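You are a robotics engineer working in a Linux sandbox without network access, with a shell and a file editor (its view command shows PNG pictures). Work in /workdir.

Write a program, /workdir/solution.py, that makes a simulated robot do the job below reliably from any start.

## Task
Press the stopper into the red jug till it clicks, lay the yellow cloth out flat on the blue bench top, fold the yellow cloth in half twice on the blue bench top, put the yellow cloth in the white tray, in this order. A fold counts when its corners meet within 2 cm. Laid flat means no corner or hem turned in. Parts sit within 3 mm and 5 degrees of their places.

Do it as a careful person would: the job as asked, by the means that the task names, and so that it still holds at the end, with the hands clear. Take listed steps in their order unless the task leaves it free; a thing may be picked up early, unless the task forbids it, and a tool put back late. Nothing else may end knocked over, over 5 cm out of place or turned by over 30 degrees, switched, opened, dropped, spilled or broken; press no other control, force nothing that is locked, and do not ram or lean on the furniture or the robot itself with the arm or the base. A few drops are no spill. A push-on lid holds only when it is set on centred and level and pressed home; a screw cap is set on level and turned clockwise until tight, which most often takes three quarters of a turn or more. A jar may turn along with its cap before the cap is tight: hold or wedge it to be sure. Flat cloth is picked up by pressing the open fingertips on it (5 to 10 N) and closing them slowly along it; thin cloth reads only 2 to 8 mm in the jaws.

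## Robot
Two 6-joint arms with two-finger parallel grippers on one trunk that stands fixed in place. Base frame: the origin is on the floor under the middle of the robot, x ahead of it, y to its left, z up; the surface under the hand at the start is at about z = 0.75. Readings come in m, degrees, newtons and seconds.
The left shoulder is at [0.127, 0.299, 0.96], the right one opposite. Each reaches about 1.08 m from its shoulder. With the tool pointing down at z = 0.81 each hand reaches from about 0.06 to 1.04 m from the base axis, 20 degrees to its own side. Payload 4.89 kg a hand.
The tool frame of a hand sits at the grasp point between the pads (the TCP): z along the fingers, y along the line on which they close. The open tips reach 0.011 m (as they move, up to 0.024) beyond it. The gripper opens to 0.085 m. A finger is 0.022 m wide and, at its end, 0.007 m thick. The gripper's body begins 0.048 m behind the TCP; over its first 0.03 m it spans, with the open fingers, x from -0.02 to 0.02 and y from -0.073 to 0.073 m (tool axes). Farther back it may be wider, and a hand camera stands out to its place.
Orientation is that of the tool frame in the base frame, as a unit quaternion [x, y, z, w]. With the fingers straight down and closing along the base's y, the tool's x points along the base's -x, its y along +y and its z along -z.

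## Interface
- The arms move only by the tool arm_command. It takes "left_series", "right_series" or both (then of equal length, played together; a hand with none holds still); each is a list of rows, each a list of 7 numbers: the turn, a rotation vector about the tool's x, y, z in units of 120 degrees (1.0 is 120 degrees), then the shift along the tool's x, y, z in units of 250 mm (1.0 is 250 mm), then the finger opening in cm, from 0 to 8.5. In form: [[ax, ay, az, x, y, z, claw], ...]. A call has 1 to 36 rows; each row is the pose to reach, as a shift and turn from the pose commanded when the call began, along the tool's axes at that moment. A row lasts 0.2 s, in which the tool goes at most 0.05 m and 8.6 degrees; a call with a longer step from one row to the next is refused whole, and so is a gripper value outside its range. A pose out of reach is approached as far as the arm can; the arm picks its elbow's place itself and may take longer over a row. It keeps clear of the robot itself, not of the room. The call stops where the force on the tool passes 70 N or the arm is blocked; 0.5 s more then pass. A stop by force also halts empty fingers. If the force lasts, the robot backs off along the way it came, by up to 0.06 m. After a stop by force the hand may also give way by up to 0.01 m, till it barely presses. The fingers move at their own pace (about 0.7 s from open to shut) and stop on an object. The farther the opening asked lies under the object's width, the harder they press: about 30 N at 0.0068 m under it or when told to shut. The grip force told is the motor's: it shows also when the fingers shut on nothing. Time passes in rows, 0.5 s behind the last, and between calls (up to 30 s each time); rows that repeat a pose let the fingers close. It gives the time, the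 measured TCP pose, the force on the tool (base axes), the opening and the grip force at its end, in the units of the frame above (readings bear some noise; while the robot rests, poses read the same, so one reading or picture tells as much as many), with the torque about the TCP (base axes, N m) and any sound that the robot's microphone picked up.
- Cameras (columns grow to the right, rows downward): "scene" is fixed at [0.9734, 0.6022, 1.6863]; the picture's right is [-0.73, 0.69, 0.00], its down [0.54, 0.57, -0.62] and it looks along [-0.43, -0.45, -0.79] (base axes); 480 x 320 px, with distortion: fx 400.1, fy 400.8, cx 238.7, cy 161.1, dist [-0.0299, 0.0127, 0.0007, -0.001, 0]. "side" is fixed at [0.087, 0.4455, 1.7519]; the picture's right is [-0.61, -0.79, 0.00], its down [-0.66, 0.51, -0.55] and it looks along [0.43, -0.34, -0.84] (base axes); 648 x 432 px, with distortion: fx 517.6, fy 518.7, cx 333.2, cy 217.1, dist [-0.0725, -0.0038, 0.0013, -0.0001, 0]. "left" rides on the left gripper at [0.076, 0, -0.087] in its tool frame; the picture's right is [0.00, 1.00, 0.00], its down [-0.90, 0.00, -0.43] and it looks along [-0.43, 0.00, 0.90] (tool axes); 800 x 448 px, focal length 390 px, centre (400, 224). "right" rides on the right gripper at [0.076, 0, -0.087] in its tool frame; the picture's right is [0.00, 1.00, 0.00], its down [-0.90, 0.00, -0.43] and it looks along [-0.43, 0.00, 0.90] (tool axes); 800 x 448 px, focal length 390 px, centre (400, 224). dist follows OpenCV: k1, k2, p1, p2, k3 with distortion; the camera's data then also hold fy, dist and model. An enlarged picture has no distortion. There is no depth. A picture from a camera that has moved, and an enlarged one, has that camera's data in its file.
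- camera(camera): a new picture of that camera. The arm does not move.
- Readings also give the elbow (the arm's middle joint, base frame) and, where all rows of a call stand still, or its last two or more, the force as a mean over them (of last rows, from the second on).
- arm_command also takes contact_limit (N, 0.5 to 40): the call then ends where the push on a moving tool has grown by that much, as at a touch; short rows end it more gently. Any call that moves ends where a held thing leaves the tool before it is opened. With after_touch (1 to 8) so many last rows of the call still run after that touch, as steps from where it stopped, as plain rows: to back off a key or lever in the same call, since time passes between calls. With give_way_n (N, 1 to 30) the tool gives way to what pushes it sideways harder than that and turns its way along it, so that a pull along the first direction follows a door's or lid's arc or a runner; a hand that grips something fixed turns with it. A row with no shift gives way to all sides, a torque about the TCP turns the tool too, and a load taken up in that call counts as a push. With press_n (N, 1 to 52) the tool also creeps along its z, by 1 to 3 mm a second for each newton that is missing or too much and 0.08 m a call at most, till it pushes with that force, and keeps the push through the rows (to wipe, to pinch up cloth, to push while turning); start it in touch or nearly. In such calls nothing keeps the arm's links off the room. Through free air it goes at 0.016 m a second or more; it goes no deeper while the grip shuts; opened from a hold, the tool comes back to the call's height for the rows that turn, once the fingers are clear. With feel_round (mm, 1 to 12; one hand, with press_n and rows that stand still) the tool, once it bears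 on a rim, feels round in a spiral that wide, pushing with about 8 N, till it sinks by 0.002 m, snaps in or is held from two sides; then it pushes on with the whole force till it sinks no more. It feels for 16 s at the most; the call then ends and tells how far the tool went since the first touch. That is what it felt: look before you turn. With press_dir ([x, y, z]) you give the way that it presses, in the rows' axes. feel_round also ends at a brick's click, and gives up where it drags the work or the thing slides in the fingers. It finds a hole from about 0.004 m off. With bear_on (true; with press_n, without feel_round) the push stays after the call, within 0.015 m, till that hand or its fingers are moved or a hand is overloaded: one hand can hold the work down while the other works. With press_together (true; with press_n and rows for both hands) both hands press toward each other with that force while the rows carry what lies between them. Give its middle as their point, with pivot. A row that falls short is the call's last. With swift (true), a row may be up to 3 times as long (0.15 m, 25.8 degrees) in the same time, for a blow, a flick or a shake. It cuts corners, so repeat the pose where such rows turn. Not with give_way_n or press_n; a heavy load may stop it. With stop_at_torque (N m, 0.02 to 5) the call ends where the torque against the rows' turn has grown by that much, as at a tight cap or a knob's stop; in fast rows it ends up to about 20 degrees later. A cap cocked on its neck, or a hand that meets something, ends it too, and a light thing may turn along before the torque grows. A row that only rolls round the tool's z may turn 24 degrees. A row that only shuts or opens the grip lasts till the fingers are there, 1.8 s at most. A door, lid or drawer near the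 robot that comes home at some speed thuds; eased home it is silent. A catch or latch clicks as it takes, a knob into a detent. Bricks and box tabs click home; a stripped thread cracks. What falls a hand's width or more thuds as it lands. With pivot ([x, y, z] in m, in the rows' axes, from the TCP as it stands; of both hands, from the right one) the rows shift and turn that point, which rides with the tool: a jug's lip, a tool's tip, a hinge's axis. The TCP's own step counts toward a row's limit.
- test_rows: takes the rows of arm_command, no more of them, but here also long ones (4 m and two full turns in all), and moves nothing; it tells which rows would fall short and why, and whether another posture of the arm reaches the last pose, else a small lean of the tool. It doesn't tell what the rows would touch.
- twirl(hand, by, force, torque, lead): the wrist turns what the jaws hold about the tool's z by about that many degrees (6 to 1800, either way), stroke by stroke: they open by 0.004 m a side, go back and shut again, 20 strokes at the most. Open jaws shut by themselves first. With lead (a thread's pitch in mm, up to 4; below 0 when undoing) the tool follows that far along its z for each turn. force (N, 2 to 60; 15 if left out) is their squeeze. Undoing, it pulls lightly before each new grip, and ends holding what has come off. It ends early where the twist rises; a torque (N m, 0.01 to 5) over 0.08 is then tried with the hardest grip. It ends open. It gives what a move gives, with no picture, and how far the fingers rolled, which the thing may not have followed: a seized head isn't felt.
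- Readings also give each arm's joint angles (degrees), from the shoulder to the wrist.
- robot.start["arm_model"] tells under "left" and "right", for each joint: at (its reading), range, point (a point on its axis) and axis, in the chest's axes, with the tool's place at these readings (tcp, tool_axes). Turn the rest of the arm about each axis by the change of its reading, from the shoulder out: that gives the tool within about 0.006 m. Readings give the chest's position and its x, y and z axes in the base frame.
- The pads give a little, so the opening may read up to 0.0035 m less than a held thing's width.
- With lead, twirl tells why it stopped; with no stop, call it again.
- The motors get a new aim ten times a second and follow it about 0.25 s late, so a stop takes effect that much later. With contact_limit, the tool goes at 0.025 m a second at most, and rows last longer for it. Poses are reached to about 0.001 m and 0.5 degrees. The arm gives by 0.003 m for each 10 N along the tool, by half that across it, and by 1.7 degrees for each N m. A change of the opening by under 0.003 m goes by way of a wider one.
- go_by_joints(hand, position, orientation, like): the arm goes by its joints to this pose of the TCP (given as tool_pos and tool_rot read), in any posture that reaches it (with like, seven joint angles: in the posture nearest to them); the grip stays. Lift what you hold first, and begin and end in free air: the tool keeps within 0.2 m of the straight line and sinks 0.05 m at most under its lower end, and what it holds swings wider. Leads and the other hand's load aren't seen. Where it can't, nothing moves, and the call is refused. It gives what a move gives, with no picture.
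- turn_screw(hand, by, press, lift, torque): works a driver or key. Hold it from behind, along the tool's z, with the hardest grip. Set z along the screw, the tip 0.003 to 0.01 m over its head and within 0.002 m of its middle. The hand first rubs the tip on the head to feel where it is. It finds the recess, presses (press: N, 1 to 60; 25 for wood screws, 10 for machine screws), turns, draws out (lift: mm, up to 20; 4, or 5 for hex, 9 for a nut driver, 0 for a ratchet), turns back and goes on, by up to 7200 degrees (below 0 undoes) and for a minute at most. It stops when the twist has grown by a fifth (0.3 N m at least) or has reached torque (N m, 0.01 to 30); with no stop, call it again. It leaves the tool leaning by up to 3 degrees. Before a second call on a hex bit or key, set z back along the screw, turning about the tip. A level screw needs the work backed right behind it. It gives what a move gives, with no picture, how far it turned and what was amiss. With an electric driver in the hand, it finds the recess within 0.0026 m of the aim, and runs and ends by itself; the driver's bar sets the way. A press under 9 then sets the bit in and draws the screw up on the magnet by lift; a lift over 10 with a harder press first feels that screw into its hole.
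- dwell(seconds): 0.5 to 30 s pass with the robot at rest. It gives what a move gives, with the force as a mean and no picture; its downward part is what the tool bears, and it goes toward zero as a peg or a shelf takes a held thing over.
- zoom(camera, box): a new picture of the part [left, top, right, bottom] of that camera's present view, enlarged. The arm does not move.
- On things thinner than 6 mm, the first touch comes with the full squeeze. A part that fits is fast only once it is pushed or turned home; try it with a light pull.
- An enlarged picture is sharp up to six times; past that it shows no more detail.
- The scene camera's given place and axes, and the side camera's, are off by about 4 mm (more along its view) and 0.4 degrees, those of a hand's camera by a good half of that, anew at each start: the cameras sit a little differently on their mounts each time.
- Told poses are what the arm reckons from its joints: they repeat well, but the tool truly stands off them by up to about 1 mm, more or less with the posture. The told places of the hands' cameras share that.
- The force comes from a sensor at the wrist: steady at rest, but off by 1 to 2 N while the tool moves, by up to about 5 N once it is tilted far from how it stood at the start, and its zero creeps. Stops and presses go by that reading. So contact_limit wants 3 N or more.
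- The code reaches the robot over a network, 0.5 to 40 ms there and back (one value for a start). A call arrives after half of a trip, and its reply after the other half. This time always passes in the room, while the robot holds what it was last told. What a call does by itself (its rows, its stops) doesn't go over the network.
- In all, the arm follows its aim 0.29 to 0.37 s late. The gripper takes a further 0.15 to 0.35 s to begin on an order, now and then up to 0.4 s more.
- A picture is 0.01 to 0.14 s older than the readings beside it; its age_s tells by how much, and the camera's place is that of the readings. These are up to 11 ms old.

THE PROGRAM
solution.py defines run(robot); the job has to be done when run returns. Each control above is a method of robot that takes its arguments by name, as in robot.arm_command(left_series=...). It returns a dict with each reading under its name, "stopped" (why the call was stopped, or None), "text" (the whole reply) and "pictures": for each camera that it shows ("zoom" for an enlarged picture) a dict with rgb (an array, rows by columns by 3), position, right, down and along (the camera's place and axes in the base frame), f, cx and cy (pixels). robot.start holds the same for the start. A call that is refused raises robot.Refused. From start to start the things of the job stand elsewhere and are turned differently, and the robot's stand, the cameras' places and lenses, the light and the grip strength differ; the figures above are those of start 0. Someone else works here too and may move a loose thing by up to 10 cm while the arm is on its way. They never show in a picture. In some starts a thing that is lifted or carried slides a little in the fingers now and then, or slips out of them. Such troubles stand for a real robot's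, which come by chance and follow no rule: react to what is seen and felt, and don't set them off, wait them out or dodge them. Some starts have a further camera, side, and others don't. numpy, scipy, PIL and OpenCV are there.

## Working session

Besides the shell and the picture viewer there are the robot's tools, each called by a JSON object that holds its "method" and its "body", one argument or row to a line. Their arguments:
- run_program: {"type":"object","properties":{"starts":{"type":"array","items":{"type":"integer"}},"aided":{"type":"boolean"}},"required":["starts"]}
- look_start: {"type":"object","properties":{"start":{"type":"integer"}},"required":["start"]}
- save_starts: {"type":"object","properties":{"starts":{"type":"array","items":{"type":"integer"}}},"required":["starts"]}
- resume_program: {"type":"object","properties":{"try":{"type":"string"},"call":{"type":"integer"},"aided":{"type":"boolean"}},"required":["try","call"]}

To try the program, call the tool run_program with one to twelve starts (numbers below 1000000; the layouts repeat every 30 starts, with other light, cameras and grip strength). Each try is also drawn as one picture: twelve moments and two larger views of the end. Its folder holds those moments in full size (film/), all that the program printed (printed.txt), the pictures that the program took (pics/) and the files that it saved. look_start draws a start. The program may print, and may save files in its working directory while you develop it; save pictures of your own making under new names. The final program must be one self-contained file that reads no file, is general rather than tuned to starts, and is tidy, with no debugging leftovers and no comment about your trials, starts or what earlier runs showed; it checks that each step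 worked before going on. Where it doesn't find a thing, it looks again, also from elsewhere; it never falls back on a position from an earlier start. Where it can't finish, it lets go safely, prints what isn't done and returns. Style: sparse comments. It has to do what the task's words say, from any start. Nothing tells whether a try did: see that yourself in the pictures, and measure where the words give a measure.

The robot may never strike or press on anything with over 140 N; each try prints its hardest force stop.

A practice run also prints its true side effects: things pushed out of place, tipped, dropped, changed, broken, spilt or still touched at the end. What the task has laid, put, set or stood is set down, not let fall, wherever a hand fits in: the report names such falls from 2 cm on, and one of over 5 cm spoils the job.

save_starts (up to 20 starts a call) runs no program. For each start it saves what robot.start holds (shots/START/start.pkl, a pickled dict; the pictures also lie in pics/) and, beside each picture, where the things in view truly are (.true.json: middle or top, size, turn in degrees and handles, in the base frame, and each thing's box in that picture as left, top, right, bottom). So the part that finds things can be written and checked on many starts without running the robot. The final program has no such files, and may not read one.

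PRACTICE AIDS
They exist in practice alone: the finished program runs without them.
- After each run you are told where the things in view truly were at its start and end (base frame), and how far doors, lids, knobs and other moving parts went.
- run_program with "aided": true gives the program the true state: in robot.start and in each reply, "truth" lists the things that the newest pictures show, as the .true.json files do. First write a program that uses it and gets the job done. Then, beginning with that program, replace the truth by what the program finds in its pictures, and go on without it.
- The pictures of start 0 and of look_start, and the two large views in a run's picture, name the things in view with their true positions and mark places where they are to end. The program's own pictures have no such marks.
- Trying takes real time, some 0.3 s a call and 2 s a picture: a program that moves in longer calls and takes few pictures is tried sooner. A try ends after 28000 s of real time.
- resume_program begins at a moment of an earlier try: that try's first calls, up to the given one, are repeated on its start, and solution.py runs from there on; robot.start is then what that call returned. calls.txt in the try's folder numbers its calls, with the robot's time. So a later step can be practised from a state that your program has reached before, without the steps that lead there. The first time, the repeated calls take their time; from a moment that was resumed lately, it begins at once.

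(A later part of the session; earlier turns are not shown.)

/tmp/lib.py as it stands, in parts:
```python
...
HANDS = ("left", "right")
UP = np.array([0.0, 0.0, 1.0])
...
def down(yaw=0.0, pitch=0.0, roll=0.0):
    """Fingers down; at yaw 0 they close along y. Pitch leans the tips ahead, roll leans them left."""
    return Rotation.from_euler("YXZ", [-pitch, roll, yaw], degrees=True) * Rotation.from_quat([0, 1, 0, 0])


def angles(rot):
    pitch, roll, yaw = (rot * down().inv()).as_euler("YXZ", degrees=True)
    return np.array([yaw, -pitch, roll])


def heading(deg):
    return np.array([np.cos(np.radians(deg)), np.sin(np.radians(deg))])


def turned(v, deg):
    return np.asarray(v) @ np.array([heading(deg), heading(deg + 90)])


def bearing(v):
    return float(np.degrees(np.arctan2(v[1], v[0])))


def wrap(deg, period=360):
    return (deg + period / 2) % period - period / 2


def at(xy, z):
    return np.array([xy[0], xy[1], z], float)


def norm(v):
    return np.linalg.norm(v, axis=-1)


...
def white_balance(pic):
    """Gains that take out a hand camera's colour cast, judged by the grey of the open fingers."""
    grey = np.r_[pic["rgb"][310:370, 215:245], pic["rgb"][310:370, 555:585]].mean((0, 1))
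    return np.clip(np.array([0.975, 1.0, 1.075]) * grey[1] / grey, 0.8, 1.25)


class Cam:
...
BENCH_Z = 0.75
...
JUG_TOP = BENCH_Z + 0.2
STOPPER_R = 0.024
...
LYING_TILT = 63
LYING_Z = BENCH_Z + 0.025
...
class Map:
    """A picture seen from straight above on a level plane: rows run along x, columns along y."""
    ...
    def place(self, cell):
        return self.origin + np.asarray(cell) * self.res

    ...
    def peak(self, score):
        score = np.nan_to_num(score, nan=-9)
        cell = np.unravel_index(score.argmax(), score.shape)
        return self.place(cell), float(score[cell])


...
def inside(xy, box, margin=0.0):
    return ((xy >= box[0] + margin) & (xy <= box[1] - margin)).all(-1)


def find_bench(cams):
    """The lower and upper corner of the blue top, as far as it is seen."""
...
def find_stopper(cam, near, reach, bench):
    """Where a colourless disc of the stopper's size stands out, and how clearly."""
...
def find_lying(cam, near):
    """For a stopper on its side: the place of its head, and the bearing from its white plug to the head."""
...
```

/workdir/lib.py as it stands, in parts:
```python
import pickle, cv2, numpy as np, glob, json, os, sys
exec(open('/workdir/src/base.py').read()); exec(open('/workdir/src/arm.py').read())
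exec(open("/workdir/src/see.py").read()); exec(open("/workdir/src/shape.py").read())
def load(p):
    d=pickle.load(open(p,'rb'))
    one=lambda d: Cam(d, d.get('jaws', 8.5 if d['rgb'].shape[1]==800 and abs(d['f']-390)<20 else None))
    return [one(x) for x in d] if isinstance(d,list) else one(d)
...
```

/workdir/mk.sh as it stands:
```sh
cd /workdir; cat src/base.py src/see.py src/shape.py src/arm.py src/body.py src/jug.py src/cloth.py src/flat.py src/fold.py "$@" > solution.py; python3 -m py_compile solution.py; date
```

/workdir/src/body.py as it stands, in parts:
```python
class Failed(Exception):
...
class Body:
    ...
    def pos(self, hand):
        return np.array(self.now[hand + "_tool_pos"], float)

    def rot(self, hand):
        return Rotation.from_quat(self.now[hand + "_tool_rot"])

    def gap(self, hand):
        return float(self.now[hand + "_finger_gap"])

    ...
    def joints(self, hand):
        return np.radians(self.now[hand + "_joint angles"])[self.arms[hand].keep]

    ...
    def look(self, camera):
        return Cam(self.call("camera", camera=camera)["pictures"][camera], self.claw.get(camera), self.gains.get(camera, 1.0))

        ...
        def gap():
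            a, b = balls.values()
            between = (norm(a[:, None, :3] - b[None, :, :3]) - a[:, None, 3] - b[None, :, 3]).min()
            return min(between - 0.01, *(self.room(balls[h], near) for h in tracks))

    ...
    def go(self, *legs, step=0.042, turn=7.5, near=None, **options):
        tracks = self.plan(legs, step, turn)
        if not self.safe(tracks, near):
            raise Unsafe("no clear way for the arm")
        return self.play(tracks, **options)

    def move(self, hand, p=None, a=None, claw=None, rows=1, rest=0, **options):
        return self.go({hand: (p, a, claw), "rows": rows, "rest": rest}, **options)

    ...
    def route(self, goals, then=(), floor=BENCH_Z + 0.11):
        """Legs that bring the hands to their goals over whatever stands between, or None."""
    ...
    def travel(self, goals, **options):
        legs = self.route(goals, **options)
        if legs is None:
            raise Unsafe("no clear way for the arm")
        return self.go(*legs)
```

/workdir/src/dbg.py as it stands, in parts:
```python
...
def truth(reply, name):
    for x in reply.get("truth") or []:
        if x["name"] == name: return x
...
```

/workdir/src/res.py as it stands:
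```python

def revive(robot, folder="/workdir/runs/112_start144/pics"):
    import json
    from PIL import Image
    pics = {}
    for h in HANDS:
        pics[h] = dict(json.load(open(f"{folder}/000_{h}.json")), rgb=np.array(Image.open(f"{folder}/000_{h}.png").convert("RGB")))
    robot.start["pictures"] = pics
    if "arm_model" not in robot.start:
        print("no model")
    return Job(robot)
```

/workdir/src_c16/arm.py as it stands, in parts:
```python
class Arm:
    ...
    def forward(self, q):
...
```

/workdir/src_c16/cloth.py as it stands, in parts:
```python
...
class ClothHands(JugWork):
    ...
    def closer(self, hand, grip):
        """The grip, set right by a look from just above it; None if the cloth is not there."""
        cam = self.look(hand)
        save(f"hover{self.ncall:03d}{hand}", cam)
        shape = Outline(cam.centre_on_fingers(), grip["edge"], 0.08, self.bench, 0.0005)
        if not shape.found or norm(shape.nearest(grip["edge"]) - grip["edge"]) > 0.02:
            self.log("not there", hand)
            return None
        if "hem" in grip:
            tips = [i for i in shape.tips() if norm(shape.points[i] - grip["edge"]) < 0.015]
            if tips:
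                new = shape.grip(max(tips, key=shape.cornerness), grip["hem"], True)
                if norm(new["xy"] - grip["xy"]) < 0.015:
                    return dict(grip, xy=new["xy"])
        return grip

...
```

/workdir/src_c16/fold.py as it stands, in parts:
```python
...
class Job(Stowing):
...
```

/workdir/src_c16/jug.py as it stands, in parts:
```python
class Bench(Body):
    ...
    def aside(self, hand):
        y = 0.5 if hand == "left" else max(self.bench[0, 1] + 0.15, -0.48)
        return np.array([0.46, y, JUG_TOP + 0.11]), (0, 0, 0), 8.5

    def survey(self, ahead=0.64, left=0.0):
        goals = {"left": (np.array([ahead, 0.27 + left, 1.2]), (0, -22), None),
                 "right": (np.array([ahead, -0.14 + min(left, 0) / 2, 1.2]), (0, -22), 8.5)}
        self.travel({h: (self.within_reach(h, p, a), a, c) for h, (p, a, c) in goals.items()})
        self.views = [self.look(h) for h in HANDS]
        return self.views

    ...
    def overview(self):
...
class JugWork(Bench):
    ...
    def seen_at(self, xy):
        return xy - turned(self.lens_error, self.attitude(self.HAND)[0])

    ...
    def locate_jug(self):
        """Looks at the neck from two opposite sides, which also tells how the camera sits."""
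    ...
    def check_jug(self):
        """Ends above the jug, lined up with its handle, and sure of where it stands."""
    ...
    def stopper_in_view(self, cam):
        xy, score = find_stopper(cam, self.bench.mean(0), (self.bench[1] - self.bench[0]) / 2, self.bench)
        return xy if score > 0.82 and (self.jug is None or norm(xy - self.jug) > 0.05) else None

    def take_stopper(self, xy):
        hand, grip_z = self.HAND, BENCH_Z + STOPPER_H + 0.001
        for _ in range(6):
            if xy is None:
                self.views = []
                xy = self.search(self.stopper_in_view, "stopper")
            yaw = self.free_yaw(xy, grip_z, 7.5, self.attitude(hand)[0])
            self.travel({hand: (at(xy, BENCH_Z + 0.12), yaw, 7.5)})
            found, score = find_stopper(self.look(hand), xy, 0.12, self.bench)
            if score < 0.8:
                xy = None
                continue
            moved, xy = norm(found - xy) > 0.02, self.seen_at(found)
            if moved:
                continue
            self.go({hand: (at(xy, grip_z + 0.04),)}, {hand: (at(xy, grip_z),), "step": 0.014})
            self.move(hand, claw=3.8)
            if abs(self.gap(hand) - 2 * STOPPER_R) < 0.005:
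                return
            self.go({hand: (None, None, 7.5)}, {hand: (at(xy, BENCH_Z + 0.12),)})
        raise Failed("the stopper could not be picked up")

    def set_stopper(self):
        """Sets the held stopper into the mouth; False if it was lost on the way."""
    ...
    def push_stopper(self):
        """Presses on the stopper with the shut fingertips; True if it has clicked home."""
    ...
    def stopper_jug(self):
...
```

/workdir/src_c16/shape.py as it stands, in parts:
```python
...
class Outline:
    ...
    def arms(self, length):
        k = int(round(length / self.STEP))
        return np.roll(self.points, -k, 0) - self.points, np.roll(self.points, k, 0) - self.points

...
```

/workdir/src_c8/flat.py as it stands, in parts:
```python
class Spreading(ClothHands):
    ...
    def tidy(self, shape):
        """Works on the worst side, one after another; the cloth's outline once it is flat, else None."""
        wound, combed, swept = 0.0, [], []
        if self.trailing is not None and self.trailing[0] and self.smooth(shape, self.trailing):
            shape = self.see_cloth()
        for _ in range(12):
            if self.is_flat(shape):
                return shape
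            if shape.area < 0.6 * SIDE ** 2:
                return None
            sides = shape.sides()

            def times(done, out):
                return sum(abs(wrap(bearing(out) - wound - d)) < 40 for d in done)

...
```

```bash
cd /workdir && python3 - <<'E'
s=open('src/base.py').read()
s=s.replace('''def turned(v, deg):''','''def leaning(yaw, toward, tilt):
    """The attitude of a hand at this yaw whose wrist leans toward that bearing."""
    a = angles(Rotation.from_rotvec(tilt * at(heading(toward + 90), 0), degrees=True) * down(yaw))
    a[0] = yaw + wrap(a[0] - yaw)
    return a


def turned(v, deg):''',1)
open('src/base.py','w').write(s)
s=open('src/jug.py').read()
s=s.replace('''        return xy if score > 0.82 and (self.jug is None or norm(xy - self.jug) > 0.05) else None
''','''        sure = score > 0.82 or (score > 0.55 and find_lying(cam, xy) is not None)
        return xy if sure and (self.jug is None or norm(xy - self.jug) > 0.05) else None

    def free_spot(self, views, xy):
        """A bare place on the bench near this one, well away from the jug."""
        m = Map(views, xy, 0.3, 0.005)
        bare = (m.seen & (m.blue > 0.62) & inside(m.xy, self.bench)) | (norm(m.xy - xy) < 0.045)
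        room = np.minimum(ndimage.distance_transform_edt(np.pad(bare, 1))[1:-1, 1:-1] * m.res, 0.09)
        reach = np.maximum(norm(m.xy - self.arms[self.HAND].point[0, :2]) - 0.7, 0)
        return m.peak(3 * room + np.minimum(norm(m.xy - self.jug), 0.25) - 0.3 * norm(m.xy - xy) - reach)[0]

    def right_stopper(self, xy, toward):
        """Stands a lying stopper up; where the hand has no room to lean, it only moves it. Gives its new place."""
        hand, views = self.HAND, self.survey()
        self.travel({hand: (at(xy, JUG_TOP + 0.05), wrap(toward, 180), 7.5), "right": self.aside("right")})
        lying = find_lying(self.look(hand), xy)
        if lying is None:
            return None
        toward = lying[1]
        head = self.seen_at(lying[0]) + 0.007 * heading(toward)
        for tilt in (32, 24, 40, 0):
            for yaw in sorted((wrap(toward), wrap(toward + 180)), key=abs):
                grip = leaning(yaw, toward, tilt)
                if tilt:
                    spot, end = at(head, BENCH_Z + 0.031), leaning(yaw, toward, tilt - LYING_TILT)
                else:
                    spot, end = at(self.free_spot(views, head), LYING_Z), (np.copysign(90, yaw), 0, 0)
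                take, put = (p - down(*a).apply([0, 0, 0.008]) for p, a in ((at(head, LYING_Z), grip), (spot, end)))
                above = [{hand: (p + 0.06 * UP, a)} for p, a in ((take, grip), (put, end))]
                then = [{hand: (take,)}] + (above + [{hand: (put,)}] if tilt else [])
                legs = self.route({hand: (*above[0][hand], 7.0)}, then)
                if legs is None:
                    continue
                self.log("REP right", head, toward, tilt, yaw, spot)
                self.go(*legs)
                self.move(hand, take, step=0.008, contact_limit=5)
                self.move(hand, claw=3.8)
                held = abs(self.gap(hand) - 2 * STOPPER_R) < 0.005
                if held:
                    self.go(above[0], step=0.015)
                    self.travel({hand: (*above[1][hand], None)})
                    self.move(hand, put + 0.012 * UP, step=0.015, rest=1)
                    self.move(hand, put - 0.008 * UP, step=0.003, contact_limit=3)
                self.go({hand: (None, None, 7.0), "rows": 5, "ease": True, "rest": 2}, {hand: (self.pos(hand) + 0.08 * UP,)})
                return spot[:2] if held else None
        raise Failed("the stopper lies where the hand cannot reach it")
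''',1)
s=s.replace('''        for _ in range(6):
            if xy is None:''','''        for _ in range(12):
            if xy is None:''',1)
s=s.replace('''            found, score = find_stopper(self.look(hand), xy, 0.12, self.bench)
            if score < 0.8:
                xy = None
                continue
''','''            cam = self.look(hand)
            found, score = find_stopper(cam, xy, 0.12, self.bench)
            lying = find_lying(cam, found) if 0.45 < score < 0.85 else None
            if lying or score < 0.8:
                xy = lying and self.right_stopper(*lying)
                continue
''',1)
open('src/jug.py','w').write(s)
E
cat > src/e31.py <<'E'

@guarded
def run(robot):
    job = Job(robot)
    job.overview()
    job.stopper_jug()
    print("clicked", job.clicked)
E
sh mk.sh src/dbg.py src/e31.py
cat > /tmp/t2.py <<'E'
import sys,glob,json,os; sys.path.insert(0,'/tmp')
from lib import *
from PIL import Image
def pic(p): return dict(json.load(open(p[:-4]+'.json')), rgb=np.array(Image.open(p).convert('RGB')))
n=bad=0; sc_close=[]
for d in sorted(glob.glob('runs/*/pics/000_left.png'))[-70:]:
    d=os.path.dirname(d)
    if '144' in d or not os.path.exists(d+'/003_right.png') or not os.path.exists(d+'/002_left.png'): continue
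    G={h:white_balance(pic(f'{d}/000_{h}.png')) for h in HANDS}
    V=[Cam(pic(f'{d}/{k}_{h}.png'),8.5,G[h]) for k,h in (('002','left'),('003','right'),('000','left'),('000','right'))]
    b=find_bench(V)
    if b is None: continue
    for c in V[:2]:
        xy,sc=find_stopper(c,b.mean(0),(b[1]-b[0])/2,b); n+=1
        if .55<sc<=.82 and find_lying(c,xy) is not None: bad+=1; print(d,c.pos,xy,sc)
print(n,bad)
E
timeout 100 python3 /tmp/t2.py
```

```text
130 0
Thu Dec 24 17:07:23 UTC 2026
```

{"method": "run_program", "body": {
  "starts": [144],
  "aided": true
}}

```text
start 144: the program ran to its end; ended at 43 s after 24 calls; force stops 0; side effects: none; picture: runs/115_start144/film.png
truly, at the start (base frame, m): small red jug middle [0.6, 0.306, 0.842], turned -81.0 degrees; small black stopper middle [0.761, 0.243, 0.77], turned 82.0 degrees; yellow cloth middle [0.92, 0.163, 0.77], its own corners [[0.827, 0.172, 0.764], [0.917, 0.072, 0.751], [0.946, 0.047, 0.757], [0.944, 0.283, 0.751]], 27% lying open; blue bench top top [0.875, -0.12, 0.75], turned -90.0 degrees; tray top [0.745, -0.44, 0.754], turned -90.0 degrees
truly, at the end (base frame, m): small red jug middle [0.6, 0.306, 0.842], turned -81.0 degrees; small black stopper middle [0.602, 0.295, 0.931], turned 81.0 degrees; yellow cloth middle [0.92, 0.163, 0.77], its own corners [[0.827, 0.172, 0.764], [0.917, 0.072, 0.751], [0.946, 0.047, 0.757], [0.944, 0.283, 0.751]], 27% lying open; blue bench top top [0.875, -0.12, 0.75], turned -90.0 degrees; tray top [0.745, -0.44, 0.754], turned -90.0 degrees; white tray middle [0.745, -0.44, 0.766], turned -90.0 degrees
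clicked True
```

```bash
cd /workdir && cut -c1-200 runs/115_start144/log.txt | head -30; cat > src/e32.py <<'E'

@guarded
def run(robot):
    job = revive(robot)
    job.claw["left"] = 7.5
    job.bench = np.array([[0.53, -0.725], [1.22, 0.485]])
    job.tray = (np.array([0.745, -0.44]), np.array([.115, .115]), 0.0, True)
    job.jug, job.handle = np.array([0.602, 0.295]), 99.0
    job.lens_error = np.array([0, -0.004])
    job.locate_jug()
    job.log("REP", job.jug, job.handle, job.lens_error)
    job.stopper_jug()
    print("clicked", job.clicked)
E
sh mk.sh src/dbg.py src/res.py src/e32.py
```

```text
      c1 t2.2 {} l:7 p[0.6404 0.2701 1.1998] a[  0. -22.   0.] f[0.3 0.3 0. ] g0.0852 0.0 r:7 p[ 0.6407 -0.1402  1.1998] a[  0. -22.   0.] f[-1.1 -1.2  0.1] g0.0852 0.0 
      c2 camera {'camera': 'left'}
      c3 camera {'camera': 'right'}
      c4 t6.5 {} l:15 p[0.6037 0.2672 1.0302] a[-90.  -0.  -0.] f[-0.1 -0.4  0.3] g0.0852 0.1 r:15 p[ 0.4591 -0.4796  1.0605] a[-0. -0. -0.] f[0.  1.3 0.8] g0.0852 0.0 
      c5 camera {'camera': 'left'}
[6.5 7s c5] neck [0.5966 0.2957] [0.6098 0.3057] 0.24979954957962036
      c6 t12.8 {} l:27 p[0.5902 0.3237 1.0297] a[90.  0. -0.] f[ 0.1 -0.5  0.3] g0.0852 0.0 r:27 p[ 0.4598 -0.4802  1.0606] a[-0. -0. -0.] f[-0.1  0.   0. ] g0.0852 0.1 
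      c7 camera {'camera': 'left'}
[12.8 11s c7] neck [0.6059 0.2953] [0.5919 0.2853] 0.2253025770187378
      c8 t15.8 {} l:10 p[0.7602 0.2374 0.8695] a[90. -0.  0.] f[-0.4 -0.5  0.5] g0.0752 0.0 
      c9 camera {'camera': 'left'}
      c10 t17.4 {} l:4 p[0.761  0.2438 0.7915] a[90. -0.  0.] f[-0.2  0.   0.4] g0.0752 0.0 
      c11 t19.6 {} l:1 p[0.7609 0.2438 0.7916] a[90. -0.  0.] f[0.4 0.1 0.6] g0.0472 40.4 
      c12 t21.5 {} l:6 p[0.761  0.2436 1.0351] a[90. -0.  0.] f[ 0.  -0.2 -0.4] g0.0472 40.0 
      c13 t23.2 {} l:5 p[0.6012 0.2959 1.034 ] a[90. -0.  0.] f[ 0.   0.  -0.3] g0.0472 40.1 
      c14 camera {'camera': 'left'}
[23.2 19s c14] mouth [-0.0007 -0.0005]
      c15 t24.6 {} l:3 p[0.6009 0.2948 0.9767] a[90. -0.  0.] f[-0.3  0.1  0.2] g0.0472 40.3 
      c16 t27.2 {'contact_limit': 4} l:14 p[0.6019 0.2948 0.9554] a[90. -0.  0.] f[0.  0.2 1.3] g0.0472 39.8 ["stopped in row 10 (left hand): the force on the tool changed by as much as was asked; the
[27.2 24s c16] touch 0.0008000000000000229
      c17 t28.4 {} l:1 p[0.6004 0.295  0.9555] a[90. -0.  0.] f[-0.2 -0.2  0. ] g0.0656 0.1 
      c18 t29.6 {} l:2 p[0.601  0.2943 1.0304] a[90. -0.  0.] f[-0.4  0.3 -0.1] g0.0656 0.1 
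      c19 t35.5 {} l:26 p[0.6006 0.295  1.0296] a[-84.  -0.   0.] f[ 0.1 -0.1 -0.1] g0.0852 0.1 r:26 p[ 0.4599 -0.4803  1.0604] a[-0. -0. -0.] f[-0.1  0.1  0. ] g0.0852 0.1 
      c20 camera {'camera': 'left'}
[35.5 31s c20] neck None [0.5975 0.2935] 0.9841352701187134
      c21 t37.9 {} l:4 p[0.6019 0.2939 0.9949] a[-84.  -0.  -0.] f[ 0.1 -0.1  0. ] g0.0 24.4 
      c22 t40.0 {'contact_limit': 4} l:7 p[0.6023 0.2937 0.9752] a[-84.  -0.  -0.] f[-0.3 -0.6  1.9] g0.0 24.1 ['heard: snap', "stopped in row 7 (left hand): the force on the tool changed by as much a
      c23 t41.6 {'press_n': 25} l:5 p[0.6027 0.2941 0.9752] a[-84.   0.  -0.] f[-3.2 -1.1 24.4] g0.0 31.2 
[41.6 36s c23] top 0.9752 True
      c24 t42.8 {} l:2 p[0.6018 0.2937 1.0185] a[-84.  -0.  -0.] f[-0.3 -0.3 -0.5] g0.0 23.8 
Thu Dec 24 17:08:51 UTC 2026
```

{"method": "resume_program", "body": {
  "try": "112_start144",
  "call": 13,
  "aided": true
}}

```text
start 144: the program ran to its end; ended at 26 s after 3 calls; force stops 0; side effects: none; picture: runs/116_start144/film.png
truly, at the start (base frame, m): small red jug middle [0.6, 0.306, 0.842], turned -81.0 degrees; small black stopper middle [0.761, 0.243, 0.77], turned 82.0 degrees; yellow cloth middle [0.92, 0.163, 0.77], its own corners [[0.827, 0.172, 0.764], [0.917, 0.072, 0.751], [0.946, 0.047, 0.757], [0.944, 0.283, 0.751]], 27% lying open; blue bench top top [0.875, -0.12, 0.75], turned -90.0 degrees; tray top [0.745, -0.44, 0.754], turned -90.0 degrees
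truly, at the end (base frame, m): small red jug middle [0.6, 0.306, 0.842], turned -81.0 degrees; small black stopper middle [0.705, 0.288, 0.77], turned 84.0 degrees; yellow cloth middle [0.92, 0.163, 0.77], its own corners [[0.827, 0.172, 0.764], [0.917, 0.072, 0.751], [0.946, 0.047, 0.757], [0.944, 0.283, 0.751]], 27% lying open; blue bench top top [0.875, -0.12, 0.75], turned -90.0 degrees; tray top [0.745, -0.44, 0.754], turned -90.0 degrees
EXC
```

```bash
cd /workdir && cut -c1-200 runs/116_start144/log.txt; python3 -c "
import json
last=None
for l in open('runs/116_start144/truth.jsonl'):
    d=json.loads(l)
    for t in d['truth']:
        if 'stopper' in t['name']:
            k=(t['centre'],t['yaw'],t.get('tilt'))
            if k!=last: print(d['call'],k)
            last=k"
```

```text
      c1 t25.9 {} l:15 p[0.6403 0.2706 1.2003] a[  0. -22.  -0.] f[-0.1  0.3 -0.2] g0.0752 0.0 r:15 p[ 0.6408 -0.14    1.1994] a[ -0. -22.   0.] f[-0.8  0.1 -0.3] g0.0852 0.1 
      c2 camera {'camera': 'left'}
      c3 camera {'camera': 'right'}
Traceback (most recent call last):
  File "solution.py", line 1763, in run
    try: f(robot)
         ~^^^^^^^
  File "solution.py", line 1864, in run
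    job.locate_jug()
    ~~~~~~~~~~~~~~^^
  File "solution.py", line 774, in locate_jug
    first, neck = self.neck_from(guess, yaw)
                  ~~~~~~~~~~~~~~^^^^^^^^^^^^
  File "solution.py", line 758, in neck_from
    self.travel({self.HAND: (at(xy, JUG_TOP + 0.08), yaw, 8.5), "right": self.aside("right")})
    ~~~~~~~~~~~^^^^^^^^^^^^^^^^^^^^^^^^^^^^^^^^^^^^^^^^^^^^^^^^^^^^^^^^^^^^^^^^^^^^^^^^^^^^^^^
  File "solution.py", line 686, in travel
    raise Unsafe("no clear way for the arm")
<run_path>.Unsafe: no clear way for the arm
1 ([0.705, 0.288, 0.77], 84.0, 63)
```

```bash
cd /workdir && python3 - <<'E'
s=open('src/res.py').read()
s=s.replace("    return Job(robot)\n","""    job = Job(robot)
    for h in HANDS:
        arm = job.arms[h]
        R = arm.forward(job.joints(h))[1] @ arm.tool.T
        arm.tool = R.T @ job.rot(h).as_matrix()
        print(h, np.degrees(arm.at), np.degrees(job.joints(h)), arm.tool.round(2).ravel())
    return job
""")
open('src/res.py','w').write(s)
E
sh mk.sh src/dbg.py src/res.py src/e32.py; cat > tr.sh <<'E'
cut -c1-190 $1/log.txt | grep -v camera; python3 -c "
import json,sys
last=None
for l in open('$1/truth.jsonl'):
    d=json.loads(l)
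    for t in d['truth']:
        if 'stopper' in t['name']:
            k=(t['centre'],t['yaw'],t.get('tilt'))
            if k!=last: print(d['call'],k)
            last=k"; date
E
```

```text
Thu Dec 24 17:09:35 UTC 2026
```

{"method": "resume_program", "body": {
  "try": "112_start144",
  "call": 13,
  "aided": true
}}

```text
start 144: the program ran to its end; ended at 77 s after 26 calls; force stops 0; side effects: none; picture: runs/117_start144/film.png
truly, at the start (base frame, m): small red jug middle [0.6, 0.306, 0.842], turned -81.0 degrees; small black stopper middle [0.761, 0.243, 0.77], turned 82.0 degrees; yellow cloth middle [0.92, 0.163, 0.77], its own corners [[0.827, 0.172, 0.764], [0.917, 0.072, 0.751], [0.946, 0.047, 0.757], [0.944, 0.283, 0.751]], 27% lying open; blue bench top top [0.875, -0.12, 0.75], turned -90.0 degrees; tray top [0.745, -0.44, 0.754], turned -90.0 degrees
truly, at the end (base frame, m): small red jug middle [0.6, 0.306, 0.842], turned -81.0 degrees; small black stopper middle [0.705, 0.288, 0.77], turned 95.0 degrees; yellow cloth middle [0.92, 0.163, 0.77], its own corners [[0.827, 0.172, 0.764], [0.917, 0.072, 0.751], [0.946, 0.047, 0.757], [0.944, 0.283, 0.751]], 27% lying open; blue bench top top [0.875, -0.12, 0.75], turned -90.0 degrees; tray top [0.745, -0.44, 0.754], turned -90.0 degrees; white tray middle [0.745, -0.44, 0.766], turned -90.0 degrees
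left [  5.39   3.37  99.65 103.1   90.01   5.39] [  3.5  38.2  79.5 117.7  90.2  93.2] [-1.  0.  0.  0.  1. -0. -0. -0. -1.]
right [ 16.19   7.77  94.15 102.03  89.96  16.19] [-27.9 -14.3 114.7 100.7  90.  -27.9] [-1.    0.    0.01  0.    1.   -0.   -0.01 -0.   -1.  ]
EXC
```

```bash
cd /workdir && sh tr.sh runs/117_start144
```

```text
      c1 t25.9 {} l:15 p[0.6398 0.2706 1.2003] a[  0. -22.  -0.] f[ 0.1  0.1 -0.2] g0.0752 0.0 r:15 p[ 0.6408 -0.1395  1.1991] a[  0. -22.   0.] f[-1.  -0.3  0.2] g0.0852 0.1 
      c4 t29.9 {} l:15 p[0.6037 0.2676 1.0303] a[-90.  -0.   0.] f[0.1 0.2 0.1] g0.0852 0.0 r:15 p[ 0.4593 -0.4803  1.0606] a[-0.  0. -0.] f[0.5 0.7 0.8] g0.0852 0.1 
[29.9 9s c5] neck [0.5962 0.2958] [0.6097 0.306 ] 0.2534218430519104
      c6 t36.2 {} l:27 p[0.5891 0.324  1.0298] a[90.  0. -0.] f[ 0.  -0.6  0. ] g0.0852 0.1 r:27 p[ 0.4605 -0.4798  1.06  ] a[-0.  0. -0.] f[-0.5 -0.1 -0.3] g0.0852 0.1 
[36.2 13s c7] neck [0.606 0.295] [0.6117 0.301 ] 0.2118663191795349
[36.2 13s c7] REP [0.6011 0.2954] 96.0 [-0.0004 -0.0049]
      c8 t40.2 {} l:15 p[0.6394 0.2693 1.1999] a[ -0. -22.   0.] f[ 0.2 -0.3  0.5] g0.0852 0.1 r:15 p[ 0.6395 -0.1401  1.1999] a[  0. -22.  -0.] f[-0.2 -0.3 -0.5] g0.0852 0.0 
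      c11 t44.3 {} l:15 p[0.6044 0.2677 1.0297] a[-90.  -0.   0.] f[0.3 0.  0.3] g0.0852 0.0 r:15 p[ 0.4584 -0.4791  1.0592] a[-0.  0. -0.] f[-0.1  0.3  0.4] g0.0852 0.1 
[44.3 20s c12] neck [0.5965 0.2956] [0.6102 0.3056] 0.2529546618461609
      c13 t50.4 {} l:26 p[0.5887 0.3244 1.0301] a[90. -0. -0.] f[ 0.  -0.6 -0.1] g0.0852 0.0 r:26 p[ 0.4596 -0.48    1.0601] a[ 0. -0.  0.] f[0.8 0.3 0.1] g0.0852 0.0 
[50.4 24s c14] neck [0.6061 0.2951] [0.6111 0.3011] 0.21815592050552368
      c15 t53.8 {} l:12 p[0.6992 0.2808 0.8696] a[135.  -0.  -0.] f[0.2 0.  0.2] g0.0752 0.1 
      c17 t58.9 {} l:21 p[0.638  0.2692 1.1993] a[ -0. -22.   0.] f[0.  0.5 0. ] g0.0752 0.1 r:21 p[ 0.64   -0.1398  1.2005] a[  0. -22.  -0.] f[-0.1  0.  -0.2] g0.0852 0.0 
      c20 t62.1 {} l:12 p[0.705  0.294  1.0004] a[-14.  -0.   0.] f[ 0.  -0.1 -0.1] g0.0752 0.1 r:12 p[ 0.4591 -0.4793  1.0591] a[-0. -0.  0.] f[0.4 0.4 0.4] g0.0852 0.1 
[62.1 33s c21] REP right [0.6978 0.2892] 173.98973631772645 0 173.98973631772645 [0.6278 0.0742 0.775 ]
      c22 t69.0 {} l:28 p[0.6974 0.2897 0.8426] a[174.  -0.   0.] f[-0.1 -0.4  0.3] g0.0704 0.0 
      c23 t72.1 {'contact_limit': 5} l:8 p[0.6982 0.2891 0.7836] a[174.  -0.   0.] f[0.2 0.  0.2] g0.0704 0.0 
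      c24 t74.3 {} l:1 p[0.6982 0.2891 0.7837] a[174.  -0.   0.] f[0.4 0.2 0.4] g0.048 39.9 
      c25 t75.8 {} l:4 p[0.6976 0.29   0.8428] a[174.   0.   0.] f[ 0.1 -0.1 -0.5] g0.0364 0.0 
      c26 t76.5 {} l:15 p[0.6976 0.2901 0.8424] a[174.  -0.   0.] f[ 0.2  0.2 -0.6] g0.04 1.3 ['stopped in row 1 (left hand): the held thing left the tool; the commanded pose is now the meas
Traceback (most recent call last):
  File "solution.py", line 1763, in run
    try: f(robot)
         ~^^^^^^^
  File "solution.py", line 1872, in run
    job.stopper_jug()
    ~~~~~~~~~~~~~~~^^
  File "solution.py", line 921, in stopper_jug
    self.take_stopper(xy)
    ~~~~~~~~~~~~~~~~~^^^^
  File "solution.py", line 860, in take_stopper
    xy = lying and self.right_stopper(*lying)
                   ~~~~~~~~~~~~~~~~~~^^^^^^^^
  File "solution.py", line 842, in right_stopper
    self.move(hand, put + 0.012 * UP, step=0.015, rest=1)
    ~~~~~~~~~^^^^^^^^^^^^^^^^^^^^^^^^^^^^^^^^^^^^^^^^^^^^
  File "solution.py", line 653, in move
    return self.go({hand: (p, a, claw), "rows": rows, "rest": rest}, **options)
           ~~~~~~~^^^^^^^^^^^^^^^^^^^^^^^^^^^^^^^^^^^^^^^^^^^^^^^^^^^^^^^^^^^^^
  File "solution.py", line 649, in go
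    raise Unsafe("no clear way for the arm")
<run_path>.Unsafe: no clear way for the arm
1 ([0.705, 0.288, 0.77], 84.0, 63)
24 ([0.705, 0.288, 0.769], 84.0, 63)
25 ([0.705, 0.288, 0.771], 95.0, 0)
26 ([0.705, 0.288, 0.77], 95.0, 0)
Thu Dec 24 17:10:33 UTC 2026
```

```bash
cd /workdir && python3 - <<'E'
s=open('src/jug.py').read()
a=s.index("    def right_stopper"); b=s.index("    def take_stopper")
s=s[:a]+'''    def holds_stopper(self):
        return abs(self.gap(self.HAND) - 2 * STOPPER_R) < 0.005

    def transfer(self, take, put, end):
        """Grips the stopper just below the hand and sets it down in a new attitude; False if it was lost."""
        hand = self.HAND
        self.move(hand, take, step=0.008, contact_limit=5)
        self.move(hand, claw=3.8)
        for step in (lambda: self.move(hand, take + 0.04 * UP, step=0.008, rest=2),
                     lambda: self.travel({hand: (put + 0.04 * UP, end, None)}),
                     lambda: self.move(hand, put + 0.012 * UP, step=0.015, rest=1),
                     lambda: self.move(hand, put - 0.008 * UP, step=0.003, contact_limit=3)):
            if self.holds_stopper():
                step()
        held = self.holds_stopper()
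        self.go({hand: (None, None, 7.0), "rows": 5, "ease": True, "rest": 2}, {hand: (self.pos(hand) + 0.08 * UP,)})
        return held

    def right_stopper(self, xy, toward):
        """Stands a lying stopper up; where the hand has no room to lean, it only moves it. Gives its new place."""
        hand, views = self.HAND, self.survey()
        self.travel({hand: (at(xy, JUG_TOP + 0.05), wrap(toward, 180), 7.5), "right": self.aside("right")})
        lying = find_lying(self.look(hand), xy)
        if lying is None:
            return None
        toward = lying[1]
        head = self.seen_at(lying[0]) + 0.007 * heading(toward)
        for tilt in (32, 24, 40, 0):
            for yaw in sorted((wrap(toward), wrap(toward + 180)), key=abs):
                grip = leaning(yaw, toward, tilt)
                if tilt:
                    spot, end = at(head, BENCH_Z + 0.031), leaning(yaw, toward, tilt - LYING_TILT)
                else:
                    spot, end = at(self.free_spot(views, head), LYING_Z), (np.copysign(90, yaw), 0, 0)
                take, put = (p - down(*a).apply([0, 0, 0.008]) for p, a in ((at(head, LYING_Z), grip), (spot, end)))
                poses = [(take,), (take + 0.04 * UP,), (put + 0.04 * UP, end), (put - 0.008 * UP,), (put + 0.08 * UP,)]
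                legs = self.route({hand: (take + 0.06 * UP, grip, 7.0)}, [{hand: p} for p in poses[:5 if tilt else 1]])
                if legs:
                    self.log("REP right", head, toward, tilt, yaw, spot)
                    self.go(*legs)
                    return spot[:2] if self.transfer(take, put, end) else None
        raise Failed("the stopper lies where the hand cannot reach it")

'''+s[b:]
s=s.replace('''            if abs(self.gap(hand) - 2 * STOPPER_R) < 0.005:
                return
''','''            if self.holds_stopper():
                return
''')
open('src/jug.py','w').write(s)
E
cat > src/e32.py <<'E'

@guarded
def run(robot):
    job = revive(robot)
    job.claw["left"] = 7.5
    job.bench = np.array([[0.53, -0.725], [1.22, 0.485]])
    job.tray = (np.array([0.745, -0.44]), np.array([.115, .115]), 0.0, True)
    job.jug, job.handle = np.array([0.6011, 0.2954]), 96.0
    job.lens_error = np.array([-0.0004, -0.0049])
    job.take_stopper(np.array([0.70, 0.28]))
    for spot, toward in (((0.7, 0.05), 70), ((0.68, 0.0), -10), ((0.62, 0.17), 100)):
        h = "left"
        job.log("REP LAY", spot, toward)
        yaw = wrap(toward, 180)
        job.move(h, job.pos(h) + 0.1 * UP, step=0.02)
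        job.travel({h: (at(spot, 0.87), yaw, None)})
        job.move(h, at(spot, 0.83), leaning(yaw, toward + 180, 0))
        job.move(h, at(spot, 0.80), leaning(yaw, toward, 38), near="jug")
        job.move(h, at(spot, 0.775), step=0.003, contact_limit=3, near="jug")
        job.move(h, claw=7.5, rest=3, near="jug")
        job.move(h, job.pos(h) + 0.12 * UP, near="jug")
        job.take_stopper(None)
    job.set_stopper(); job.check_jug()
    print(job.stoppered and job.push_stopper())
E
sed -i 's/((0.62, 0.17), 100))/((0.66, 0.12), -120))/' src/e32.py
sh mk.sh src/dbg.py src/res.py src/e32.py
```

```text
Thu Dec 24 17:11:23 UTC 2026
```

{"method": "resume_program", "body": {
  "try": "112_start144",
  "call": 13,
  "aided": true
}}

```text
start 144: the program ran to its end; ended at 156 s after 75 calls; force stops 0; side effects: none; picture: runs/118_start144/film.png
truly, at the start (base frame, m): small red jug middle [0.6, 0.306, 0.842], turned -81.0 degrees; small black stopper middle [0.761, 0.243, 0.77], turned 82.0 degrees; yellow cloth middle [0.92, 0.163, 0.77], its own corners [[0.827, 0.172, 0.764], [0.917, 0.072, 0.751], [0.946, 0.047, 0.757], [0.944, 0.283, 0.751]], 27% lying open; blue bench top top [0.875, -0.12, 0.75], turned -90.0 degrees; tray top [0.745, -0.44, 0.754], turned -90.0 degrees
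truly, at the end (base frame, m): small red jug middle [0.6, 0.306, 0.842], turned -81.0 degrees; small black stopper middle [0.67, 0.011, 0.77], turned -95.0 degrees; yellow cloth middle [0.92, 0.163, 0.77], its own corners [[0.827, 0.172, 0.764], [0.917, 0.072, 0.751], [0.946, 0.047, 0.757], [0.944, 0.283, 0.751]], 27% lying open; blue bench top top [0.875, -0.12, 0.75], turned -90.0 degrees; tray top [0.745, -0.44, 0.754], turned -90.0 degrees; white tray middle [0.745, -0.44, 0.766], turned -90.0 degrees
left [  5.39   3.37  99.65 103.1   90.01   5.39] [  3.5  38.2  79.5 117.7  90.2  93.2] [-1.  0.  0.  0.  1. -0. -0. -0. -1.]
right [ 16.19   7.77  94.15 102.03  89.96  16.19] [-27.9 -14.3 114.7 100.7  90.  -27.9] [-1.    0.    0.01  0.    1.   -0.   -0.01 -0.   -1.  ]
EXC
```

```bash
cd /workdir && sh tr.sh runs/118_start144 | cut -c1-150
```

```text
      c1 t24.7 {} l:9 p[0.6991 0.2804 0.8703] a[135.   0.  -0.] f[ 0.5  0.1 -0.3] g0.0752 0.0 
      c3 t29.8 {} l:21 p[0.6417 0.2689 1.2   ] a[  0. -22.  -0.] f[-0.2  0.5  0.2] g0.0752 0.1 r:21 p[ 0.6406 -0.1404  1.1988] a[  0. -22.  -0.] f[-0.
      c6 t33.0 {} l:12 p[0.7054 0.294  1.0003] a[-13.  -0.   0.] f[-0.5  0.1  0.5] g0.0752 0.0 r:12 p[ 0.4583 -0.4791  1.0605] a[-0. -0.  0.] f[0.7 0.
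[33.0 12s c7] REP right [0.6973 0.2896] 174.81734437372072 0 174.81734437372074 [0.6273 0.0746 0.775 ]
      c8 t39.9 {} l:28 p[0.6979 0.2892 0.8428] a[175.   0.  -0.] f[ 0.1 -0.6  0.4] g0.0704 0.1 
      c9 t43.0 {'contact_limit': 5} l:8 p[0.6976 0.2895 0.7829] a[175.   0.  -0.] f[-0.1 -0.5  0.3] g0.0704 0.1 
      c10 t44.5 {} l:1 p[0.6976 0.2895 0.7831] a[175.   0.  -0.] f[ 0.1 -0.2  0.9] g0.048 33.1 
      c11 t46.6 {} l:7 p[0.6974 0.2896 0.8226] a[175.   0.  -0.] f[ 0.  -0.3 -0.6] g0.048 33.4 
      c12 t50.3 {} l:15 p[0.6267 0.0748 0.8232] a[90. -0. -0.] f[ 0.   0.  -0.1] g0.048 32.8 
      c13 t51.6 {} l:3 p[0.627  0.0749 0.7951] a[90. -0. -0.] f[ 0.3 -0.2  0.1] g0.048 32.6 
      c14 t53.4 {'contact_limit': 3} l:7 p[0.6269 0.0749 0.7831] a[90. -0. -0.] f[0.4 0.2 1.7] g0.048 33.0 ["stopped in row 6 (left hand): the force o
      c15 t57.1 {} l:9 p[0.6273 0.0749 0.863 ] a[90.  0. -0.] f[ 0.3  0.3 -0.3] g0.0704 0.1 
      c16 t58.4 {} l:3 p[0.6276 0.0744 0.8698] a[90.  0. -0.] f[ 0.   0.  -0.5] g0.0752 0.1 
      c18 t62.3 {} l:15 p[0.641  0.2684 1.2011] a[ -0. -22.   0.] f[0.2 0.5 0.2] g0.0752 0.0 r:15 p[ 0.6396 -0.1395  1.1999] a[ -0. -22.  -0.] f[-0.6 
      c21 t66.2 {} l:15 p[0.6314 0.0718 0.9998] a[89.  0. -0.] f[0.4 0.4 0.4] g0.0752 0.1 r:15 p[ 0.46   -0.4804  1.06  ] a[ 0. -0.  0.] f[0.8 1.  0.4
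[66.2 33s c22] REP right [0.6251 0.0767] 89.24731152872344 32 89.24731152872346 [0.6251 0.0767 0.781 ]
      c23 t68.3 {} l:7 p[0.6247 0.0814 0.8417] a[ 89.  -0. -32.] f[1.6 1.4 0.2] g0.0704 0.1 
      c24 t71.4 {'contact_limit': 5} l:8 p[0.6251 0.0811 0.7828] a[ 89.  -0. -32.] f[1.7 0.9 0. ] g0.0704 0.0 ['the left forearm leant on something, u
      c25 t73.6 {} l:1 p[0.6254 0.0812 0.7829] a[ 89.  -0. -32.] f[1.7 1.1 3. ] g0.0476 39.9 ['the left forearm leant on something, up to 9 N']
      c26 t75.7 {} l:7 p[0.6245 0.0806 0.8211] a[ 89.  -0. -32.] f[ 1.3  0.9 -0.4] g0.0476 39.7 ['the left forearm leant on something, up to 4 N']
      c27 t78.4 {} l:10 p[0.6254 0.0719 0.8285] a[89.  0. 31.] f[-1.2 -0.3  0.2] g0.0476 40.8 
      c28 t79.7 {} l:3 p[0.625  0.0735 0.7992] a[89.  0. 31.] f[-1.2 -0.4  1. ] g0.0476 40.2 
      c29 t81.4 {'contact_limit': 3} l:7 p[0.6251 0.0732 0.7899] a[89.  0. 31.] f[-1.3 -0.5  1.5] g0.0476 39.9 ["stopped in row 6 (left hand): the for
      c30 t84.7 {} l:9 p[0.6251 0.073  0.87  ] a[89.  0. 31.] f[-1.9 -0.6  0.4] g0.07 0.1 
      c31 t86.9 {} l:7 p[0.6249 0.0766 0.8701] a[90.  0.  0.] f[ 0.1 -0.4 -0.4] g0.0752 0.0 
      c33 t88.5 {} l:4 p[0.6219 0.0822 0.7922] a[90.  0.  0.] f[0.  0.2 0.1] g0.0752 0.1 
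      c34 t90.6 {} l:1 p[0.6219 0.0822 0.7924] a[90.  0.  0.] f[-0.3  0.1 -0.1] g0.0472 39.8 
[90.6 49s c34] REP LAY (0.7, 0.05) 70
      c35 t92.3 {} l:5 p[0.6217 0.0825 0.8917] a[90. -0.  0.] f[ 0.1 -0.3 -0.2] g0.0472 40.6 
      c36 t94.1 {} l:5 p[0.7006 0.0499 0.87  ] a[70. -0. -0.] f[0.2 0.  0. ] g0.0472 39.9 
      c37 t95.0 {} l:1 p[0.7003 0.0505 0.83  ] a[70. -0. -0.] f[ 0.  -0.1 -0.2] g0.0472 40.1 
      c38 t96.9 {} l:6 p[0.7002 0.0498 0.8006] a[ 65. -15. -35.] f[ 1.4  1.1 -0.1] g0.0472 40.5 
      c39 t98.8 {'contact_limit': 3} l:9 p[0.7002 0.0498 0.7879] a[ 65. -15. -35.] f[1.6 1.1 1.2] g0.0472 40.3 ["stopped in row 7 (left hand): the for
      c40 t100.9 {} l:4 p[0.7002 0.0498 0.7879] a[ 65. -15. -35.] f[1.4 1.4 0.6] g0.0756 0.1 
      c41 t102.2 {} l:3 p[0.7005 0.0497 0.9076] a[ 66. -14. -35.] f[ 1.4  1.2 -0.2] g0.0756 0.2 
      c42 t105.3 {} l:12 p[0.641  0.2706 1.1998] a[  0. -22.  -0.] f[-0.1  0.2  0.4] g0.0756 0.1 r:12 p[ 0.6398 -0.14    1.1998] a[  0. -22.  -0.] f[-
      c45 t107.8 {} l:7 p[0.52   0.4007 1.1995] a[ -0. -22.  -0.] f[0.3 0.  0.7] g0.0756 0.0 r:7 p[ 0.5203 -0.1395  1.2009] a[ -0. -22.   0.] f[-0.4 -
      c48 t110.4 {} l:7 p[0.7005 0.3742 1.1996] a[  0. -22.   0.] f[0.1 0.3 0.1] g0.0756 0.1 r:7 p[ 0.6595 -0.1804  1.1996] a[ -0. -22.   0.] f[-0.1 -
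      c51 t114.3 {} l:14 p[0.6922 0.0332 0.8707] a[ 0.  0. -0.] f[ 0.   0.4 -0.2] g0.0756 0.0 
      c53 t117.5 {} l:12 p[0.6394 0.2697 1.2005] a[ -0. -22.   0.] f[ 0.6  0.5 -0.1] g0.0756 0.0 r:12 p[ 0.6404 -0.1406  1.1997] a[  0. -22.  -0.] f[-
      c56 t120.8 {} l:12 p[0.6973 0.0371 0.9993] a[61. -0.  0.] f[ 0.1 -0.1  0.2] g0.0756 0.2 r:12 p[ 0.4597 -0.4792  1.0598] a[-0. -0.  0.] f[-0.2  0
[120.8 76s c57] REP right [0.6991 0.0481] 70.88372904767857 32 70.88372904767857 [0.6991 0.0481 0.781 ]
      c58 t123.0 {} l:7 p[0.6999 0.0526 0.8413] a[ 68. -12. -30.] f[1.4 1.  0.3] g0.0708 0.2 
      c59 t126.1 {'contact_limit': 5} l:8 p[0.7006 0.052  0.7826] a[ 68. -12. -30.] f[ 1.5  1.1 -0.3] g0.0708 0.1 
      c60 t127.6 {} l:1 p[0.7006 0.0521 0.7827] a[ 68. -12. -30.] f[1.4 0.8 0.5] g0.0472 33.1 
      c61 t129.7 {} l:7 p[0.7004 0.0522 0.8213] a[ 68. -12. -30.] f[ 1.   1.1 -0.8] g0.0472 32.5 
      c62 t132.4 {} l:10 p[0.698 0.044 0.828] a[68. 11. 29.] f[-1.4  0.   0.6] g0.0472 33.0 
      c63 t133.7 {} l:3 p[0.6982 0.0439 0.8   ] a[68. 11. 29.] f[-1.1 -0.4  1. ] g0.0472 32.8 
      c64 t135.4 {'contact_limit': 3} l:7 p[0.6981 0.0441 0.7895] a[68. 11. 29.] f[-1.2 -0.3  2.2] g0.0472 32.8 ["stopped in row 6 (left hand): the fo
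      c65 t137.9 {} l:9 p[0.6972 0.0442 0.8693] a[68. 11. 29.] f[-1.  -0.2 -0.1] g0.0704 0.1 
      c66 t140.1 {} l:7 p[0.6998 0.0479 0.8703] a[75.  0. -0.] f[ 0.1 -0.1 -0.3] g0.0752 0.0 
      c68 t141.7 {} l:4 p[0.6976 0.0531 0.7915] a[75.  0. -0.] f[ 0.1  0.  -0.1] g0.0752 0.1 
      c69 t143.8 {} l:1 p[0.6976 0.0532 0.7916] a[75.  0. -0.] f[-0.3  0.1  0.2] g0.0476 40.5 
[143.8 90s c69] REP LAY (0.68, 0.0) -10
      c70 t145.5 {} l:5 p[0.6971 0.053  0.8917] a[75.  0. -0.] f[ 0.3 -0.1 -0.4] g0.0476 40.3 
      c71 t149.1 {} l:14 p[ 0.6797 -0.0001  0.8695] a[-10.   0.  -0.] f[ 0.1 -0.1 -0.4] g0.0476 40.2 
      c72 t149.9 {} l:1 p[ 0.6803 -0.0003  0.8304] a[-10.   0.  -0.] f[ 0.3  0.  -0.4] g0.0476 40.0 
      c73 t151.8 {} l:6 p[0.6801 0.0005 0.8   ] a[ -8. -38.   6.] f[-0.4  0.7  0.7] g0.0476 40.0 
      c74 t153.8 {'contact_limit': 3} l:9 p[0.6797 0.0005 0.7874] a[ -8. -38.   6.] f[0.3 0.4 1.7] g0.0476 40.4 ["stopped in row 7 (left hand): the fo
      c75 t155.9 {} l:4 p[ 0.6804 -0.0004  0.7873] a[ -8. -38.   6.] f[-0.6  0.6  1. ] g0.0748 0.1 
Traceback (most recent call last):
  File "solution.py", line 1770, in run
    try: f(robot)
         ~^^^^^^^
  File "solution.py", line 1888, in run
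    job.move(h, job.pos(h) + 0.12 * UP, near="jug")
    ~~~~~~~~^^^^^^^^^^^^^^^^^^^^^^^^^^^^^^^^^^^^^^^
  File "solution.py", line 653, in move
    return self.go({hand: (p, a, claw), "rows": rows, "rest": rest}, **options)
           ~~~~~~~^^^^^^^^^^^^^^^^^^^^^^^^^^^^^^^^^^^^^^^^^^^^^^^^^^^^^^^^^^^^^
  File "solution.py", line 649, in go
    raise Unsafe("no clear way for the arm")
<run_path>.Unsafe: no clear way for the arm
1 ([0.705, 0.288, 0.77], 84.0, 63)
10 ([0.705, 0.288, 0.769], 84.0, 63)
11 ([0.704, 0.288, 0.809], 84.0, 63)
12 ([0.625, 0.068, 0.809], -1.0, 63)
13 ([0.626, 0.068, 0.781], -1.0, 63)
14 ([0.626, 0.068, 0.769], -1.0, 63)
25 ([0.624, 0.067, 0.769], 0.0, 63)
26 ([0.624, 0.067, 0.808], 0.0, 63)
27 ([0.625, 0.078, 0.81], 8.0, 4)
28 ([0.624, 0.079, 0.78], 8.0, 4)
29 ([0.624, 0.079, 0.771], 8.0, 4)
30 ([0.623, 0.079, 0.771], 8.0, 0)
34 ([0.622, 0.079, 0.771], 9.0, 1)
35 ([0.621, 0.079, 0.87], 9.0, 1)
36 ([0.699, 0.047, 0.848], -11.0, 1)
37 ([0.699, 0.047, 0.808], -12.0, 1)
38 ([0.695, 0.035, 0.786], -13.0, 38)
39 ([0.695, 0.035, 0.773], -13.0, 38)
40 ([0.696, 0.039, 0.77], -17.0, 63)
60 ([0.696, 0.039, 0.769], -16.0, 63)
61 ([0.695, 0.039, 0.808], -16.0, 63)
62 ([0.699, 0.05, 0.81], -10.0, 2)
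63 ([0.699, 0.05, 0.782], -10.0, 2)
64 ([0.699, 0.05, 0.771], -10.0, 2)
65 ([0.699, 0.05, 0.771], -10.0, 0)
69 ([0.697, 0.051, 0.771], -9.0, 1)
70 ([0.696, 0.051, 0.871], -9.0, 1)
71 ([0.677, 0.001, 0.849], -94.0, 1)
72 ([0.677, 0.0, 0.81], -94.0, 1)
73 ([0.665, 0.003, 0.786], -95.0, 38)
74 ([0.665, 0.003, 0.773], -95.0, 38)
75 ([0.67, 0.011, 0.77], -95.0, 63)
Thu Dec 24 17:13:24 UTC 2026
```

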